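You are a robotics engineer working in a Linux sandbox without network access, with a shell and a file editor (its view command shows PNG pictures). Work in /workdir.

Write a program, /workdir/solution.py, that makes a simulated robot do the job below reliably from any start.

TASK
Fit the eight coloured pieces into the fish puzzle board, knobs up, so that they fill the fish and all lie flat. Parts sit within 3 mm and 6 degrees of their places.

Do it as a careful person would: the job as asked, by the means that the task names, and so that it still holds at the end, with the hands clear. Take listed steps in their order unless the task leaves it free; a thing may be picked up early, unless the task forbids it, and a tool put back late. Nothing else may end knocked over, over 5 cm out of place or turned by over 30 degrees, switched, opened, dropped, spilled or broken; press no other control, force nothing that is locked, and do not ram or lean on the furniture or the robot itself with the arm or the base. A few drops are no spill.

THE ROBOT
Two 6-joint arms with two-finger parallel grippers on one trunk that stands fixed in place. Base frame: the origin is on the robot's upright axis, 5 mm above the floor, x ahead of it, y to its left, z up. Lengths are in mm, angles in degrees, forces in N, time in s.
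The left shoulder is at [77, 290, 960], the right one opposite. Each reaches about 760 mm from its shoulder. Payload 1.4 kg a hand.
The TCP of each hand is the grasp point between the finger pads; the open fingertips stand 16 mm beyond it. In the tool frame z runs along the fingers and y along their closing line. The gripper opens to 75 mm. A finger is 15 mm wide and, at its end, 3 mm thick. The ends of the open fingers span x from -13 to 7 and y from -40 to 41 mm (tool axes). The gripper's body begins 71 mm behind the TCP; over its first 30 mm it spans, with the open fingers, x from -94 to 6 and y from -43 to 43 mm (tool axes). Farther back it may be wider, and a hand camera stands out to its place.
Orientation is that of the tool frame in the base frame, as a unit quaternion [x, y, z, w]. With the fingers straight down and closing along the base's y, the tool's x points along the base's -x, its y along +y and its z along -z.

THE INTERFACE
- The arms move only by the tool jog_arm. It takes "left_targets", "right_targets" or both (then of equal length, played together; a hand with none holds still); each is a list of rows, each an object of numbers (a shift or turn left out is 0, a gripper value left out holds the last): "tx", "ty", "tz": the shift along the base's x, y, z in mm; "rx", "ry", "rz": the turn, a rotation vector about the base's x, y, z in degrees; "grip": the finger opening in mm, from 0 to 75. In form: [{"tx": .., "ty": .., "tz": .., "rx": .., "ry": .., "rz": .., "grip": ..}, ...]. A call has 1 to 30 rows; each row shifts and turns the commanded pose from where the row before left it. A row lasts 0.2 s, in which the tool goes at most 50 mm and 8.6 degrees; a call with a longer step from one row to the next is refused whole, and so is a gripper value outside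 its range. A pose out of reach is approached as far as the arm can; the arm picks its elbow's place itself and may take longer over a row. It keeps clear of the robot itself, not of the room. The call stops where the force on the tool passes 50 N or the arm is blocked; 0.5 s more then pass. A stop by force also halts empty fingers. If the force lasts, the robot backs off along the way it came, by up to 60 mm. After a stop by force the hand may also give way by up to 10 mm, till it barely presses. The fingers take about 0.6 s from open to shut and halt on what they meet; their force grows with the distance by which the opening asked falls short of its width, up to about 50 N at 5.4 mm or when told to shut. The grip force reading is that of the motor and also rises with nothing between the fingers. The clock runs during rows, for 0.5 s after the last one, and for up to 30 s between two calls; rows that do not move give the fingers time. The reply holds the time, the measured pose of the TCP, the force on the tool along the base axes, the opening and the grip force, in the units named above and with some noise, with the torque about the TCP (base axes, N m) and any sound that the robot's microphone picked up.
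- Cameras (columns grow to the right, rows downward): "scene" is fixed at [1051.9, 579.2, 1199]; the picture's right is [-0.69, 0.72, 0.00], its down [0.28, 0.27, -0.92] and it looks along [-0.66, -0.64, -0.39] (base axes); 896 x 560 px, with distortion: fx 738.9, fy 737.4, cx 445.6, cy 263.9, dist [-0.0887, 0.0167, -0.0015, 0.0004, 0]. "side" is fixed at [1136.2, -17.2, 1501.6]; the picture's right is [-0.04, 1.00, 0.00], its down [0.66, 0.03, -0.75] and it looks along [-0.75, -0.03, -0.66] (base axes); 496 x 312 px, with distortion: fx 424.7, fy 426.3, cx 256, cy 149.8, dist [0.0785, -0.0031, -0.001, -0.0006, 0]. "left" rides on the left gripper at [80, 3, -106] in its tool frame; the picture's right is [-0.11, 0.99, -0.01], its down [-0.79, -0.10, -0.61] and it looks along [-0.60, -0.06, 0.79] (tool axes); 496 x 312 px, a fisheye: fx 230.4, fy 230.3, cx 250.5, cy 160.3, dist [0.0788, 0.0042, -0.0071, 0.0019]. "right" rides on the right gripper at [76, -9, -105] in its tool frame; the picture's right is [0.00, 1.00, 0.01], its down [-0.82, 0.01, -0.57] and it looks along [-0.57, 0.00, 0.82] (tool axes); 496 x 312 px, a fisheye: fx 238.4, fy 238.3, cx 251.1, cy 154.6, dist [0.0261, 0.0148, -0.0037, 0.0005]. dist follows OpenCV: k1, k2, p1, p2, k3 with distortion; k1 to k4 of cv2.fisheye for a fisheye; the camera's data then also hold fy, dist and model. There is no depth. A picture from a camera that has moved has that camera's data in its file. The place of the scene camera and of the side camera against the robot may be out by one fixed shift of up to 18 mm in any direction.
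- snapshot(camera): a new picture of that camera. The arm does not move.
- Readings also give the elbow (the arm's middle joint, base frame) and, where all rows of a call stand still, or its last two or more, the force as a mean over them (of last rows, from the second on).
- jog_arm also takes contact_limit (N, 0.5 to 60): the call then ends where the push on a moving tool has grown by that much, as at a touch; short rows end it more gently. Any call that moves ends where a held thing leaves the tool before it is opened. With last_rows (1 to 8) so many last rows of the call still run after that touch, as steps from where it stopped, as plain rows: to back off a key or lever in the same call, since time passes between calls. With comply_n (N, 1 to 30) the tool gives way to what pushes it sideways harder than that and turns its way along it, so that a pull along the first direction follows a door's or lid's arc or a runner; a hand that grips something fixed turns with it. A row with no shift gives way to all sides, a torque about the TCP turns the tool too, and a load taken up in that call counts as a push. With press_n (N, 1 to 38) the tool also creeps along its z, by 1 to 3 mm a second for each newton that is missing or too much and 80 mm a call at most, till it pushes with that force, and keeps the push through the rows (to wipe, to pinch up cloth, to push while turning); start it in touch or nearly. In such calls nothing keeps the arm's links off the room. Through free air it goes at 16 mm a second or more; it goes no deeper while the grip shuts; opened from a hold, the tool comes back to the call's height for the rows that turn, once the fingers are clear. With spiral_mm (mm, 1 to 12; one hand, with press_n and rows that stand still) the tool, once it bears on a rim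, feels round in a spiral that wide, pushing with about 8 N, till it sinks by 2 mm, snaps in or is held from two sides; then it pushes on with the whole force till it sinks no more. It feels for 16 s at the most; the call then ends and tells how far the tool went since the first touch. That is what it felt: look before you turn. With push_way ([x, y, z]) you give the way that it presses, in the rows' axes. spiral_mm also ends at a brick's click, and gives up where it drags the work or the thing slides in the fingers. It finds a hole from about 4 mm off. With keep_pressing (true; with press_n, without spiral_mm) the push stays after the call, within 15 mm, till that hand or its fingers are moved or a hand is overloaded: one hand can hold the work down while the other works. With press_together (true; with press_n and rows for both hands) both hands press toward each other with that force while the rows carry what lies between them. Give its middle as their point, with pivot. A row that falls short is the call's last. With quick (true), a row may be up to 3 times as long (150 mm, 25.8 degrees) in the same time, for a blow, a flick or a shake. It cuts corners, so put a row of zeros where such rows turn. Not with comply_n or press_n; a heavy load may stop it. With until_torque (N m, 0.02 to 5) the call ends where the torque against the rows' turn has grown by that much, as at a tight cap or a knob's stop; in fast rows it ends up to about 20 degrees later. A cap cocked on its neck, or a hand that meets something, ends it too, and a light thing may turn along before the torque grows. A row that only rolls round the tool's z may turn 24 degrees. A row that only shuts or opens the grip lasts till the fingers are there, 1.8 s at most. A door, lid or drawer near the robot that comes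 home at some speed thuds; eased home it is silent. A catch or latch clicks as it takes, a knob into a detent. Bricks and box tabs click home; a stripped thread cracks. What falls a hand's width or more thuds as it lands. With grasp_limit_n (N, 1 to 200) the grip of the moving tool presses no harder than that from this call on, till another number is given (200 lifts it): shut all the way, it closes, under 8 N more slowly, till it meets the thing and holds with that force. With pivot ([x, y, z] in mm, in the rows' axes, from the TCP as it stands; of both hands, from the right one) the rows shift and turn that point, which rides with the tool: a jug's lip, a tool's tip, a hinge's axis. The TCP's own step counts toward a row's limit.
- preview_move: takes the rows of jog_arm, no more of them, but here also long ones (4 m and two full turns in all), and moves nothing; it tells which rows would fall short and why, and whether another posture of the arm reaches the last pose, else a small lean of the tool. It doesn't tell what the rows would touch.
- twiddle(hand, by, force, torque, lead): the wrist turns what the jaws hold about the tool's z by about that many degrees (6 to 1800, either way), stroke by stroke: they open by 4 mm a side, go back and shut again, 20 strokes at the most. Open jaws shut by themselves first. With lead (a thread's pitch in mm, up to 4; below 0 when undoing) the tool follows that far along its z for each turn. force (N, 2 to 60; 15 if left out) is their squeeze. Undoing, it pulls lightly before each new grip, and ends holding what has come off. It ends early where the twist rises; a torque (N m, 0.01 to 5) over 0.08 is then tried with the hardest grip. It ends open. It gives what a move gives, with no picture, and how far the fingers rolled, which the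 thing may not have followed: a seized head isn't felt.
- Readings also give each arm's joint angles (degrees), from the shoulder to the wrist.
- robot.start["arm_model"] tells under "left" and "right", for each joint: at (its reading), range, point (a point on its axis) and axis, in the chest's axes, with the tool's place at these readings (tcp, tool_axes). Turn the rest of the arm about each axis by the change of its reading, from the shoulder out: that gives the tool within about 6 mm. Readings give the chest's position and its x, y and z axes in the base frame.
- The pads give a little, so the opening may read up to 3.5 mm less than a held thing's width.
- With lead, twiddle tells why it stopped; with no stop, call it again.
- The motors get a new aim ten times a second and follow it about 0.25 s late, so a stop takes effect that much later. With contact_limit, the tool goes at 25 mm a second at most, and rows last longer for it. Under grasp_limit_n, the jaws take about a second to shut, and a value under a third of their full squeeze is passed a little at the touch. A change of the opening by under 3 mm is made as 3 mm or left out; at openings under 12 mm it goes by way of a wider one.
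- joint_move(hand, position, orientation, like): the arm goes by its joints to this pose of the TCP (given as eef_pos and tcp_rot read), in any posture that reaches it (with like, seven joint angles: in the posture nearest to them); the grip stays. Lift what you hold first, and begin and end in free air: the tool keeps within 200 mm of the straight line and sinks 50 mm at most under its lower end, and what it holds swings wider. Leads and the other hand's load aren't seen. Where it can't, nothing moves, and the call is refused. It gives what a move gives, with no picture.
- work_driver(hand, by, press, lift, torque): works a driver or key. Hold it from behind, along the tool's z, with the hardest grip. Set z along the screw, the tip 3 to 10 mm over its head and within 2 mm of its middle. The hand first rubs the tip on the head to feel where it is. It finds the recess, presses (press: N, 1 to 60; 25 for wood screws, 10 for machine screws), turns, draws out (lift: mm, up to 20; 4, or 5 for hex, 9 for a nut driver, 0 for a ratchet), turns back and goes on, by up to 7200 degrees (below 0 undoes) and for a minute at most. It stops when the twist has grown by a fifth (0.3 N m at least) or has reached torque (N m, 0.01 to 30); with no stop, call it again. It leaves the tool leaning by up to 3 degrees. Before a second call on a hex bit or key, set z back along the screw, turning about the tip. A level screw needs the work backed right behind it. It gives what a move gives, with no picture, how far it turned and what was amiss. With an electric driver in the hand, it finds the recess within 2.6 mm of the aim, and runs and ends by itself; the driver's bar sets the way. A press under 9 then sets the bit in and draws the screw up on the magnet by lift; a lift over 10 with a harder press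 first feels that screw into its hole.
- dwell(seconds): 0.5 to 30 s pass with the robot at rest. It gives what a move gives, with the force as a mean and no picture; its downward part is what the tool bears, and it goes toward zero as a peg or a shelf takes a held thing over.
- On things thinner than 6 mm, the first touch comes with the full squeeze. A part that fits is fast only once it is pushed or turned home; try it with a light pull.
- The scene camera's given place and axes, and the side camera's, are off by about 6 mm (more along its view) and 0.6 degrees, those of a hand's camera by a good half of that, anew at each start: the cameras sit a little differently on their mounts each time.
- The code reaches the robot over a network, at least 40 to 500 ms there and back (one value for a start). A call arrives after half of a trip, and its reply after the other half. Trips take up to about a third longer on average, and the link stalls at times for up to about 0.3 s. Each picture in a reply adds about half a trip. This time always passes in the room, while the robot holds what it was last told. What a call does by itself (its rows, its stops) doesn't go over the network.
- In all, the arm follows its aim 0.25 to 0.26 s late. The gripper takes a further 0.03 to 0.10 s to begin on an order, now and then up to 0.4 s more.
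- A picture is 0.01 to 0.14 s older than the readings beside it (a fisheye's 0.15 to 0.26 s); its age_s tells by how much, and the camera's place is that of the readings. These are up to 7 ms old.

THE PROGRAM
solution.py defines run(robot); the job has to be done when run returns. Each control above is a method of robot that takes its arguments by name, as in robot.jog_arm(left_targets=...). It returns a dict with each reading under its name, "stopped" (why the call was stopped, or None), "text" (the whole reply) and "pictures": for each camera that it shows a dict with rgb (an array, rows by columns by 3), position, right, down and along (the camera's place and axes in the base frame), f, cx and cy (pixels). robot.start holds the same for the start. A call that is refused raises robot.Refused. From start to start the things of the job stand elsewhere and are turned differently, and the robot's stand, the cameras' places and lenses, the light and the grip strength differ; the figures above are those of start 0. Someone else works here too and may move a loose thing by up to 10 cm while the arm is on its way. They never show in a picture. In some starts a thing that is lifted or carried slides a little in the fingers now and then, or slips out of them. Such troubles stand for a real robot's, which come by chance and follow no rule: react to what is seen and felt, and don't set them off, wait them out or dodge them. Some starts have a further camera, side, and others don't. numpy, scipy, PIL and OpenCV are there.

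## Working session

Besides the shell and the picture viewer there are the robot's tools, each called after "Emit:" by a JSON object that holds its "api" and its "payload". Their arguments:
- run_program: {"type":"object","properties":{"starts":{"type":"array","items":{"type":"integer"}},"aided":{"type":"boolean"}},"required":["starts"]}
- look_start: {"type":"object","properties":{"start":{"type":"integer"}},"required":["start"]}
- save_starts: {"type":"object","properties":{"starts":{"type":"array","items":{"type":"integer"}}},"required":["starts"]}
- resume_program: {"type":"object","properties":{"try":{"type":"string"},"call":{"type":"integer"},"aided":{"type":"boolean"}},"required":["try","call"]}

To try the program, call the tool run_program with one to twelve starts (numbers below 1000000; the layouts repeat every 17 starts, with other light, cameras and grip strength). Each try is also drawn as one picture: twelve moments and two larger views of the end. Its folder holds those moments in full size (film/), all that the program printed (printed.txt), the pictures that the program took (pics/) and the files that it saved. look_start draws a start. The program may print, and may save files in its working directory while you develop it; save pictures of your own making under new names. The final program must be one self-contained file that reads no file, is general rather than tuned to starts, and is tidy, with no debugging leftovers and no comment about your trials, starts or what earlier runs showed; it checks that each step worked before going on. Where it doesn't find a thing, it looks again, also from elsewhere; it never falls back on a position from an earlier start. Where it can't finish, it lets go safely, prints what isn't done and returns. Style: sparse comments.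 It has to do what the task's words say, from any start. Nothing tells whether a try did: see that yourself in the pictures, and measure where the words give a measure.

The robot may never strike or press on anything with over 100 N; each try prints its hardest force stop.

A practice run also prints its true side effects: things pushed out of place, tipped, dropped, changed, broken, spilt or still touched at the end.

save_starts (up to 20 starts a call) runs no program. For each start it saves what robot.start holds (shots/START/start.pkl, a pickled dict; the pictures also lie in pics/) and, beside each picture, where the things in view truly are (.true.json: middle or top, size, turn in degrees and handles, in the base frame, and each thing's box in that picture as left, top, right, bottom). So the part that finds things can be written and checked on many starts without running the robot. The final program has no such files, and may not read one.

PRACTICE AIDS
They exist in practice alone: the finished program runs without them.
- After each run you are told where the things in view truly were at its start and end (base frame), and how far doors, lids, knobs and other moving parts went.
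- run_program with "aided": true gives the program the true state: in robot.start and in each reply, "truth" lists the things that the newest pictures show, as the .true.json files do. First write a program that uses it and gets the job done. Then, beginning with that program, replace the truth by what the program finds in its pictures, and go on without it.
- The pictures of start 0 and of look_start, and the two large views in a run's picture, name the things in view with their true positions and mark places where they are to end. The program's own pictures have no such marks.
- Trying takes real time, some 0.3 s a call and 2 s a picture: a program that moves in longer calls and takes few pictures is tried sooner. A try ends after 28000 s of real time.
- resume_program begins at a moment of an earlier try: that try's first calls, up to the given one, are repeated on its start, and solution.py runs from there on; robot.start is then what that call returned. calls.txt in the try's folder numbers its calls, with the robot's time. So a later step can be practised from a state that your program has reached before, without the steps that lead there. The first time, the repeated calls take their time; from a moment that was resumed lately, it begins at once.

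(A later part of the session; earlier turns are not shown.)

View /workdir/my/a.png

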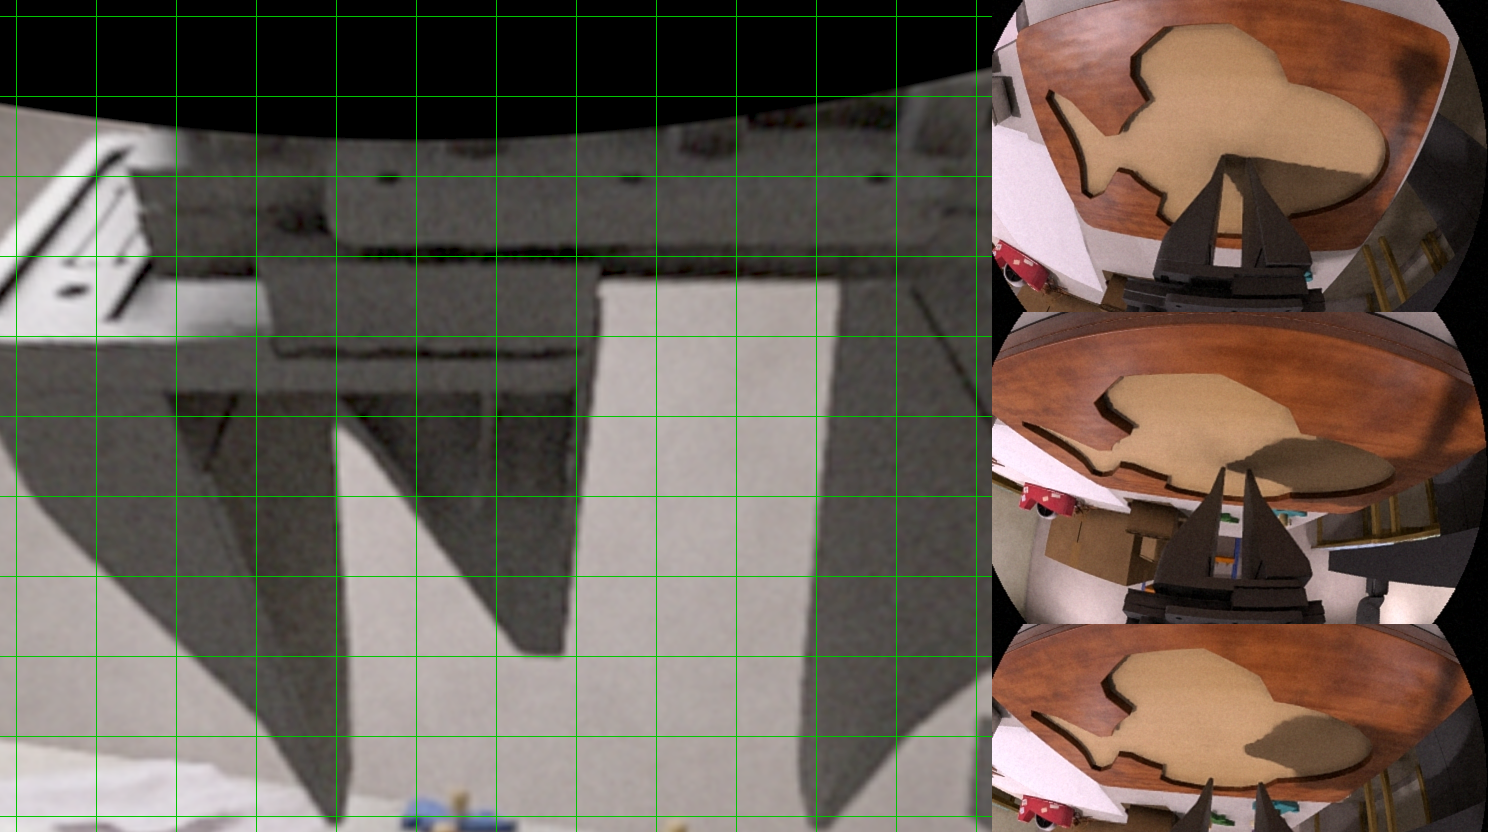

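```bash
cd /workdir && ls -la && cat kin.py dev.py cam.py
```

```text
total 633176
drwxr-xr-x  8 agent agent      4096 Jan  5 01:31 .
drwxr-xr-x 22 root  root       4096 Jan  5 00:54 ..
drwxr-xr-x  2 agent agent      4096 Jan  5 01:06 __pycache__
-rw-r--r--  1 agent agent     11142 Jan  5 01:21 asm.pkl
-rw-r--r--  1 agent agent      3606 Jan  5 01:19 ba.py
-rw-r--r--  1 agent agent 205379229 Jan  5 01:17 ba0.pkl
-rw-r--r--  1 agent agent 205389542 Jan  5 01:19 ba1.pkl
-rw-r--r--  1 agent agent 205388582 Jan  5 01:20 ba2.pkl
-rw-r--r--  1 agent agent      3276 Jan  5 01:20 ba_asm.py
-rw-r--r--  1 agent agent      1718 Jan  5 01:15 ba_init.py
-rw-r--r--  1 agent agent      6400 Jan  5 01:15 ba_lib.py
-rw-r--r--  1 agent agent      1514 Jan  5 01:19 ba_show.py
-rw-r--r--  1 agent agent      1016 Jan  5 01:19 ba_split.py
-rw-r--r--  1 agent agent      1183 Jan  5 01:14 cam.py
-rw-r--r--  1 agent agent      2174 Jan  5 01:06 dev.py
-rw-r--r--  1 agent agent      3600 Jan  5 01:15 init_model.py
-rw-r--r--  1 agent agent      2079 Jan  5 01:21 kfit.py
-rw-r--r--  1 agent agent      2117 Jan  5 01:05 kin.py
-rw-r--r--  1 agent agent      5568 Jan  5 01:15 model0.pkl
drwxr-xr-x  2 agent agent      4096 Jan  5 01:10 my
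drwxr-xr-x  2 agent agent      4096 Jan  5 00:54 pics
-rw-r--r--  1 agent agent      1675 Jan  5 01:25 rep.py
-rw-r--r--  1 agent agent  32087852 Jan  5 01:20 res.pkl
drwxr-xr-x 14 agent agent      4096 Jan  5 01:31 runs
drwxr-xr-x 36 agent agent      4096 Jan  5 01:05 shots
-rw-r--r--  1 agent agent      1281 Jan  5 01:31 solution.py
drwxr-xr-x  3 agent agent      4096 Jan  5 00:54 start0
-rw-r--r--  1 agent agent      1338 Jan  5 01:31 t1.py
import numpy as np
from scipy.spatial.transform import Rotation as Rot
import cv2
def rotv(v): return cv2.Rodrigues(np.asarray(v,float))[0]
def logr(R): return Rot.from_matrix(R).as_rotvec()
def pose(R=None,p=(0,0,0)):
    T=np.eye(4); T[:3,3]=p
    if R is not None: T[:3,:3]=R
    return T
def inv(T): return pose(T[:3,:3].T,-T[:3,:3].T@T[:3,3])
def rz(a): return rotv([0,0,np.radians(a)])
def tool_rot(yaw,lean): return rz(yaw)@rotv([0,np.radians(180-lean),0])
LIVE=[0,1,3,4,5,6]
class Kin:
    def __init__(s,start,hand):
        m=start['arm_model'][hand]
        c=np.array(start['chest position']); A=np.array(start['chest axes'])
        s.q0=np.radians(m['at'])[LIVE]; s.lim=np.radians(m['range'])[LIVE]
        s.pt=(np.array(m['point'])@A+c)[LIVE]; ax=(np.array(m['axis'])@A)[LIVE]
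        s.ax=ax/np.linalg.norm(ax,axis=1)[:,None]
        s.T0=pose(Rot.from_matrix((np.array(m['tool_axes'])@A).T).as_matrix(),np.array(m['tcp'])@A+c)
    def fk(s,q,jac=False):
        R=np.eye(3); t=np.zeros(3); ax=np.empty((6,3)); pt=np.empty((6,3))
        for i in range(6):
            ax[i]=R@s.ax[i]; pt[i]=R@s.pt[i]+t
            R=R@rotv(s.ax[i]*(q[i]-s.q0[i])); t=pt[i]-R@s.pt[i]
        T=pose(R,t)@s.T0
        if jac: return T,np.vstack([np.cross(ax,T[:3,3]-pt).T,ax.T])
        return T
    def ik(s,T,q=None):
        if q is None:
            q=s.q0.copy(); q[1:5]=np.radians([50,70,50,90]); 
            d=T[:3,3]-s.pt[0]; a=np.arctan2(d[1],d[0]); q[0]=a*s.ax[0,2]
            y=np.arctan2(-T[0,1],T[1,1]); q[5]=((y-a+np.pi)%(2*np.pi)-np.pi)*np.sign(s.ax[5,2])
        q=q.copy()
        W=np.array([1,1,1,200,200,200.])
        for i in range(40):
            F,J=s.fk(q,True)
            e=np.r_[T[:3,3]-F[:3,3],cv2.Rodrigues(T[:3,:3]@F[:3,:3].T)[0].ravel()]*W
            if np.abs(e).max()<0.01: return q
            J=J*W[:,None]
            d=np.linalg.solve(J.T@J+4*np.eye(6),J.T@e); q+=d*min(1,0.4/np.abs(d).max())
        return None
    def margin(s,q):
        if q is None: return -99
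        m=np.degrees(np.minimum(q-s.lim[:,0],s.lim[:,1]-q))
        return min(m.min(),np.degrees(q[2])-22)
import numpy as np, pickle
from kin import *
class Arm:
    def __init__(s,robot,hand,log):
        s.robot=robot; s.hand=hand; s.k=Kin(robot.start,hand); s.log=log
        s.read(robot.start); s.cmd=s.T.copy(); s.qc=s.k.ik(s.cmd,s.q)
    def read(s,r):
        h=s.hand; s.T=pose(Rot.from_quat(r[h+'_tcp_rot']).as_matrix(),r[h+'_eef_pos'])
        s.q=np.radians(r[h+'_joint angles'])[LIVE]; s.r=r; s.f=np.array(r[h+'_force']); s.w=r[h+'_grip_width']
    def play(s,poses,grip=None,**kw):
        rows=[]
        for T in poses:
            d=T[:3,3]-s.cmd[:3,3]; w=np.degrees(logr(T[:3,:3]@s.cmd[:3,:3].T))
            rows.append(dict(zip(('tx','ty','tz','rx','ry','rz'),map(float,np.r_[d,w]))))
            if grip is not None: rows[-1]['grip']=float(grip)
            s.cmd=T.copy()
        for i in range(0,len(rows),30):
            r=s.robot.jog_arm(**{s.hand+'_targets':rows[i:i+30]},**kw); s.read(r)
            if r['stopped']: print('STOP',r['stopped'])
            for k in r:
                if 'reach' in k: print(k,r[k])
        s.qc=s.k.ik(s.cmd,s.q)
        s.log.append(dict(kind='move',hand=s.hand,cmd=s.cmd.copy(),qc=s.qc,T=s.T,q=s.q,r={k:v for k,v in r.items() if k!='truth'}))
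        return r
    def goto(s,T,grip=None):
        q=s.k.ik(T); 
        assert s.k.margin(q)>3.5,(T,q)
        n=2
        while True:
            P=[s.k.fk(s.qc+(q-s.qc)*(0.5-0.5*np.cos(np.pi*i/n))) for i in range(n+1)]
            if all(np.linalg.norm(a[:3,3]-b[:3,3])<40 and np.linalg.norm(logr(a[:3,:3]@b[:3,:3].T))<np.radians(8) for a,b in zip(P,P[1:])): break
            n+=1
        return s.play(P[1:-1]+[T],grip)
    def line(s,T,step=15,grip=None,**kw):
        d=T[:3,3]-s.cmd[:3,3]; w=logr(T[:3,:3]@s.cmd[:3,:3].T)
        n=int(max(np.linalg.norm(d)/step,np.degrees(np.linalg.norm(w))/6))+1
        return s.play([pose(rotv(w*i/n)@s.cmd[:3,:3],s.cmd[:3,3]+d*i/n) for i in range(1,n+1)],grip,**kw)
    def snap(s,tag,cam=None):
        r=s.robot.snapshot(camera=cam or s.hand); p=r['pictures'][cam or s.hand]
        s.log.append(dict(kind='pic',tag=tag,hand=s.hand,cam=cam or s.hand,pic=p,T=s.T,q=s.q,qc=s.qc,w=s.w,truth=r.get('truth')))
        return p
import numpy as np, cv2
from kin import *
class Cam:
    def __init__(s,p):
        s.rgb=np.asarray(p['rgb']); s.f=np.array([p['f'],p.get('fy',p['f'])]); s.c=np.array([p['cx'],p['cy']]); s.k=np.array(p['dist'],float); s.fish=p['model']=='fisheye'
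        s.T=pose(Rot.from_matrix(np.array([p['right'],p['down'],p['along']]).T).as_matrix(),p['position'])
    def proj(s,P):
        x,y,z=P[...,0],P[...,1],P[...,2]; k=s.k
        if s.fish:
            r=np.hypot(x,y)+1e-9; t=np.arctan2(r,z); t2=np.minimum(t*t,2.0)
            g=t*(1+t2*(k[0]+t2*(k[1]+t2*(k[2]+t2*k[3]))))/r; u,v=x*g,y*g
        else:
            z=np.maximum(z,1); x,y=x/z,y/z; r2=np.minimum(x*x+y*y,1); g=1+r2*(k[0]+r2*(k[1]+r2*k[4]))
            u=x*g+2*k[2]*x*y+k[3]*(r2+2*x*x); v=y*g+k[2]*(r2+2*y*y)+2*k[3]*x*y
        return np.stack([u,v],-1)*s.f+s.c
    def rect(s,Tco,z,w,h,res,interp=cv2.INTER_CUBIC):
        X,Y=np.meshgrid(np.arange(-w/2,w/2,res),-np.arange(-h/2,h/2,res))
        uv=s.proj(np.stack([X,Y,np.full_like(X,z)],-1)@Tco[:3,:3].T+Tco[:3,3]).astype(np.float32)
        return cv2.remap(s.rgb,uv[...,0],uv[...,1],interp)
NAMES=['yellow','orange','teal','green','purple','blue','white','red']
```

```bash
cd /workdir && cat ba_lib.py && cat solution.py && ls runs my
```

```text
import numpy as np, cv2, pickle
from cam import *
class Loop:
    def __init__(s,d,step=1.2):
        s.poly=P=d['poly']; s.z0=d['z0']; s.z1=d['z1']; s.knob=d.get('knob')
        seg=[];t=[]
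        E=np.roll(P,-1,0)-P; L=np.linalg.norm(E,axis=1)
        for i,l in enumerate(L):
            n=max(1,int((l-1.6)/step)+1); seg+=[i]*n; t+=list(0.5+(np.arange(n)-(n-1)/2)*step/l)
        seg=np.array(seg); t=np.array(t); xy=P[seg]+E[seg]*t[:,None]; tn=E[seg]/L[seg,None]; n=len(t)
        s.seg=np.r_[seg,seg]; s.t=np.r_[t,t]; s.top=np.arange(2*n)<n
        s.P=np.c_[np.r_[xy,xy],np.where(s.top,s.z1,s.z0)]; s.tan=np.c_[np.r_[tn,tn],np.zeros(2*n)]
        s.nrm=np.c_[s.tan[:,1],-s.tan[:,0],np.zeros(2*n)]
        s.lo=P.min(0)-8; res=0.25; sz=((P.max(0)+8-s.lo)/res).astype(int)
        m=np.zeros(sz[::-1],np.uint8); cv2.fillPoly(m,[np.round((P-s.lo)/res*16).astype(np.int32)],1,shift=4)
        s.sd=(cv2.distanceTransform(1-m,cv2.DIST_L2,5)-cv2.distanceTransform(m,cv2.DIST_L2,5))*res
    def sdf(s,xy):
        i=np.clip(((xy-s.lo)*4+.5).astype(int),0,np.array(s.sd.shape[::-1])-1); return s.sd[i[...,1],i[...,0]]
def ap(T,P): return P@T[:3,:3].T+T[:3,3]
def hidden(L,name,T,Pc,own):
    Ti=inv(T); P=ap(Ti,Pc); C=Ti[:3,3]; d=(C-P); d=d[:,:2]/np.maximum(d[:,2:],1)
    lp=L[name]; f=np.linspace(0,1,6)
    za=np.clip(lp.z0-P[:,2],0,None); zb=lp.z1-P[:,2]
    Q=P[:,None,:2]+d[:,None]*(za[:,None]+(zb-za)[:,None]*f)[...,None]
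    sd=lp.sdf(Q)
    if name=='board': sd=np.maximum(sd,-L['recess'].sdf(Q))
    h=(zb>0.5)&(sd.min(1)<(-0.7 if own else 2.0))
    if name!='board':
        za=np.clip(lp.z1-P[:,2],0,None); zb=29.5-P[:,2]; r=lp.knob-P[:,:2]
        t=np.clip((r*d).sum(1)/((d*d).sum(1)+1e-9),za,zb)
        h|=np.linalg.norm(r-d*t[:,None],axis=1)<9
    return h
def grip_mask(cam,Ttool,w):
    Tc=inv(cam.T)@Ttool; m=np.zeros(cam.rgb.shape[:2],np.uint8)
    def hull(V):
        V=np.array(V,float); V=(V[:,None,None]+(V[None]-V[:,None])[:,:,None]*np.linspace(0,1,5)[:,None]).reshape(-1,3)
        cv2.fillConvexPoly(m,cv2.convexHull(cam.proj(ap(Tc,V)).astype(np.int32)),1)
    for sg in(-1,1):
        hull([(x,sg*(w/2+y),z) for x,y,z in[(7,0,16),(7,3,16),(-10,0,16),(-10,3,16),(-12,0,-55),(-12,32,-55),(-80,0,-65),(-80,32,-65),(-10,32,-72)]])
    hull([(x,y,z) for x in(-94,6) for y in(-50,50) for z in(-71,-140)])
    m|=cv2.erode((cam.rgb.max(2)<12).astype(np.uint8),np.ones((9,9)))
    m=cv2.dilate(m,cv2.getStructuringElement(cv2.MORPH_ELLIPSE,(21,21)))
    m[:4]=1;m[-4:]=1;m[:,:4]=1;m[:,-4:]=1
    return m
def visible(L,cam,objs,mask,sep=3.5):
    out=[]
    for name,T in objs.items():
        for ln in (['board','recess'] if name=='board' else [name]):
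            lp=L[ln]; Pc=ap(T,lp.P); uv=cam.proj(Pc); n=len(uv)//2
            tv=cam.proj(Pc+0.1*lp.tan@T[:3,:3].T)-uv; tl=np.linalg.norm(tv,axis=1); tv/=tl[:,None]
            nv=np.c_[-tv[:,1],tv[:,0]]
            gap=((uv[n:]-uv[:n])*nv[:n]).sum(1)
            ok=np.r_[(gap<0.2)|(gap>sep),gap>sep]
            i=np.clip(uv.round().astype(int),0,np.array(mask.shape[::-1])-1); ok&=mask[i[:,1],i[:,0]]==0
            ok&=(np.linalg.norm(Pc,axis=1)<330)&(Pc[:,2]>0.45*np.linalg.norm(Pc,axis=1))
            idx=np.flatnonzero(ok)
            for o,To in objs.items():
                if len(idx): idx=idx[~hidden(L,o,To,Pc[idx],o==name)]
            if len(idx)>10: out.append(dict(name=name,loop=ln,idx=idx,Pc=Pc[idx],uv=uv[idx],nv=nv[idx],w=np.minimum(tl[idx]*10/1.5,1),crease=np.r_[gap,gap][idx]>1))
    return out
def profiles(img,uv,nv,R):
    s=np.arange(-R-1,R+1.01,0.5); tv=np.c_[nv[:,1],-nv[:,0]]; pr=0
    for o in(-1,0,1):
        Q=((uv+o*tv)[:,None]+nv[:,None]*s[:,None]).astype(np.float32)
        pr=pr+cv2.remap(img,Q[...,0],Q[...,1],cv2.INTER_CUBIC,borderMode=cv2.BORDER_REPLICATE)/3
    g=np.linalg.norm(pr[:,2:]-pr[:,:-2],axis=2)
    return s[1:-1],g,pr[:,1:-1]
def measure(img,uv,nv,R):
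    s,g,pr=profiles(img,uv,nv,R)
    pk=(g[:,1:-1]>=g[:,:-2])&(g[:,1:-1]>g[:,2:])
    sc=np.where(pk,np.sqrt(g[:,1:-1])*np.exp(-0.5*(s[1:-1]/(0.8*R))**2),0); k=sc.argmax(1)+1; r=np.arange(len(k))
    a,b,c=g[r,k-1],g[r,k],g[r,k+1]
    return s[k]+0.25*(a-c)/np.minimum(a-2*b+c,-1e-6),np.where(sc.max(1)>0,b,0)
def jac(cam,Pc,nv):
    uv=cam.proj(Pc)
    return np.stack([((cam.proj(Pc+0.01*e)-uv)*nv).sum(1)*100 for e in np.eye(3)],1)
def step(d): return pose(rotv(d[3:]),d[:3])
def fit_cam(L,cam,img,Tcw,W,mask,Rs=(8,5,3,2,2)):
    for R in Rs:
        V=visible(L,cam,{n:Tcw@T for n,T in W.items()},mask)
        if not V: return Tcw,0
        Pc,uv,nv,w0=[np.concatenate([v[k] for v in V]) for k in('Pc','uv','nv','w')]
        d,g=measure(img,uv,nv,R); G=jac(cam,Pc,nv); J=np.c_[G,np.cross(Pc,G)]; x=np.zeros(6)
        for it in range(5):
            w=w0*np.clip(g/10,0,1)/(1+((d-J@x)/(R*0.25))**2)
            x=np.linalg.solve((J.T*w)@J+np.diag([.05]*3+[1e3]*3),(J.T*w)@d)
        Tcw=step(x)@Tcw
    return Tcw,float((w0*(np.abs(d-J@x)<0.8)*(g>3)).sum()/w0.sum())
def coarse(L,cam,img,Tcw,W,mask,S=36):
    b=cv2.GaussianBlur(img,(0,0),1.0); gx=cv2.Sobel(b,cv2.CV_32F,1,0)/8; gy=cv2.Sobel(b,cv2.CV_32F,0,1)/8
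    c=(gx*gx-gy*gy).sum(2); s=(2*gx*gy).sum(2); m=np.hypot(c,s)+16
    F=cv2.GaussianBlur(np.dstack([c/m,s/m])*(1-mask)[...,None],(0,0),1.2); F=np.pad(F,((S,S),(S,S),(0,0)))
    res=[]
    for roll in(-4,-2,0,2,4):
      for dz in (-8,0,8):
        T=pose(rz(roll),[0,0,dz])@Tcw
        V=visible(L,cam,{n:T@Tw for n,Tw in W.items()},mask)
        if not V: continue
        uv,nv,w=[np.concatenate([v[k] for v in V]) for k in('uv','nv','w')]
        K=np.zeros(mask.shape+(2,),np.float32); i=uv.round().astype(int)
        np.add.at(K,(i[:,1],i[:,0]),np.c_[nv[:,0]**2-nv[:,1]**2,2*nv[:,0]*nv[:,1]]*w[:,None])
        r=cv2.matchTemplate(F,K,cv2.TM_CCORR)/w.sum(); _,v,_,p=cv2.minMaxLoc(r)
        res.append((v,pose(rotv([-(p[1]-S)/cam.f[1],(p[0]-S)/cam.f[0],0]))@T))
    res.sort(key=lambda x:-x[0]); return [r[1] for r in res[:3]]
def draw(L,cam,objs,mask,k=3):
    im=cv2.resize(cam.rgb,None,fx=k,fy=k,interpolation=cv2.INTER_CUBIC)
    for v in visible(L,cam,objs,mask):
        for p,t in zip(v['uv'],L[v['loop']].top[v['idx']]): cv2.circle(im,tuple(np.round(((p+.5)*k-.5)*16).astype(int)),12,(0,255,0) if t else (0,255,255),-1,cv2.LINE_AA,4)
    cs,_=cv2.findContours(cv2.resize(mask,None,fx=k,fy=k),cv2.RETR_LIST,cv2.CHAIN_APPROX_NONE); cv2.drawContours(im,cs,-1,(255,0,0))
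    return im
import sys; sys.path.append('/workdir')
from dev import *
def run(robot):
    log=[]
    try: go(robot,log)
    finally: pickle.dump((robot.start,log),open('log.pkl','wb'))
def go(robot,log):
    T={t['name']:t for t in robot.start['truth']}
    A={h:Arm(robot,h,log) for h in('left','right')}; a=A['right']; l=A['left']
    l.goto(pose(tool_rot(-80,50),[350,90,900]))
    a.goto(pose(tool_rot(10,0),[380,-70,900]),grip=14)
    l.goto(pose(tool_rot(-80,50),[350,10,890])); l.snap('side'); log[-1]['other']=a.T
    l.goto(pose(tool_rot(-80,50),[350,90,900]))
    l.goto(pose(tool_rot(30,0),[230,400,980]))
    b=T['fish puzzle board']; z0=b['foot_top_z'][0]; c=np.array(b['centre'])
    for lean in(-15,0,20,35):
        G=pose(tool_rot(80,lean),[c[0]-20,c[1],z0+17+16])
        a.goto(pose(None,[0,0,35])@G,grip=14); a.snap(('free',lean))
        a.line(pose(None,[0,0,-17])@G,step=6); a.snap(('touch',lean)); print(lean,a.T[:3,3]-G[:3,3],a.f)
        a.line(pose(None,[0,0,35])@G)
    for w in(30,75,0,20):
        a.play([a.cmd],grip=w); a.snap(('w',w)); print(a.w,a.r['right_finger_force'])
    r=a.line(pose(None,[0,0,-30])@G,contact_limit=6); print(r['text'][-700:],a.T[:3,3]-G[:3,3],a.f)
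    for i in range(3): a.line(pose(None,[0,0,15])@a.cmd); print(a.T[:3,3]-G[:3,3],a.f)
my:
a.png
hands0.png
scenes0.png
scenes1.png
scenes2.png

runs:
002_start1
003_start2
005_start13
006_start19
006_start30
006_start47
006_start8
007_start0
007_start8
008_start8
009_start8
010_start8
```

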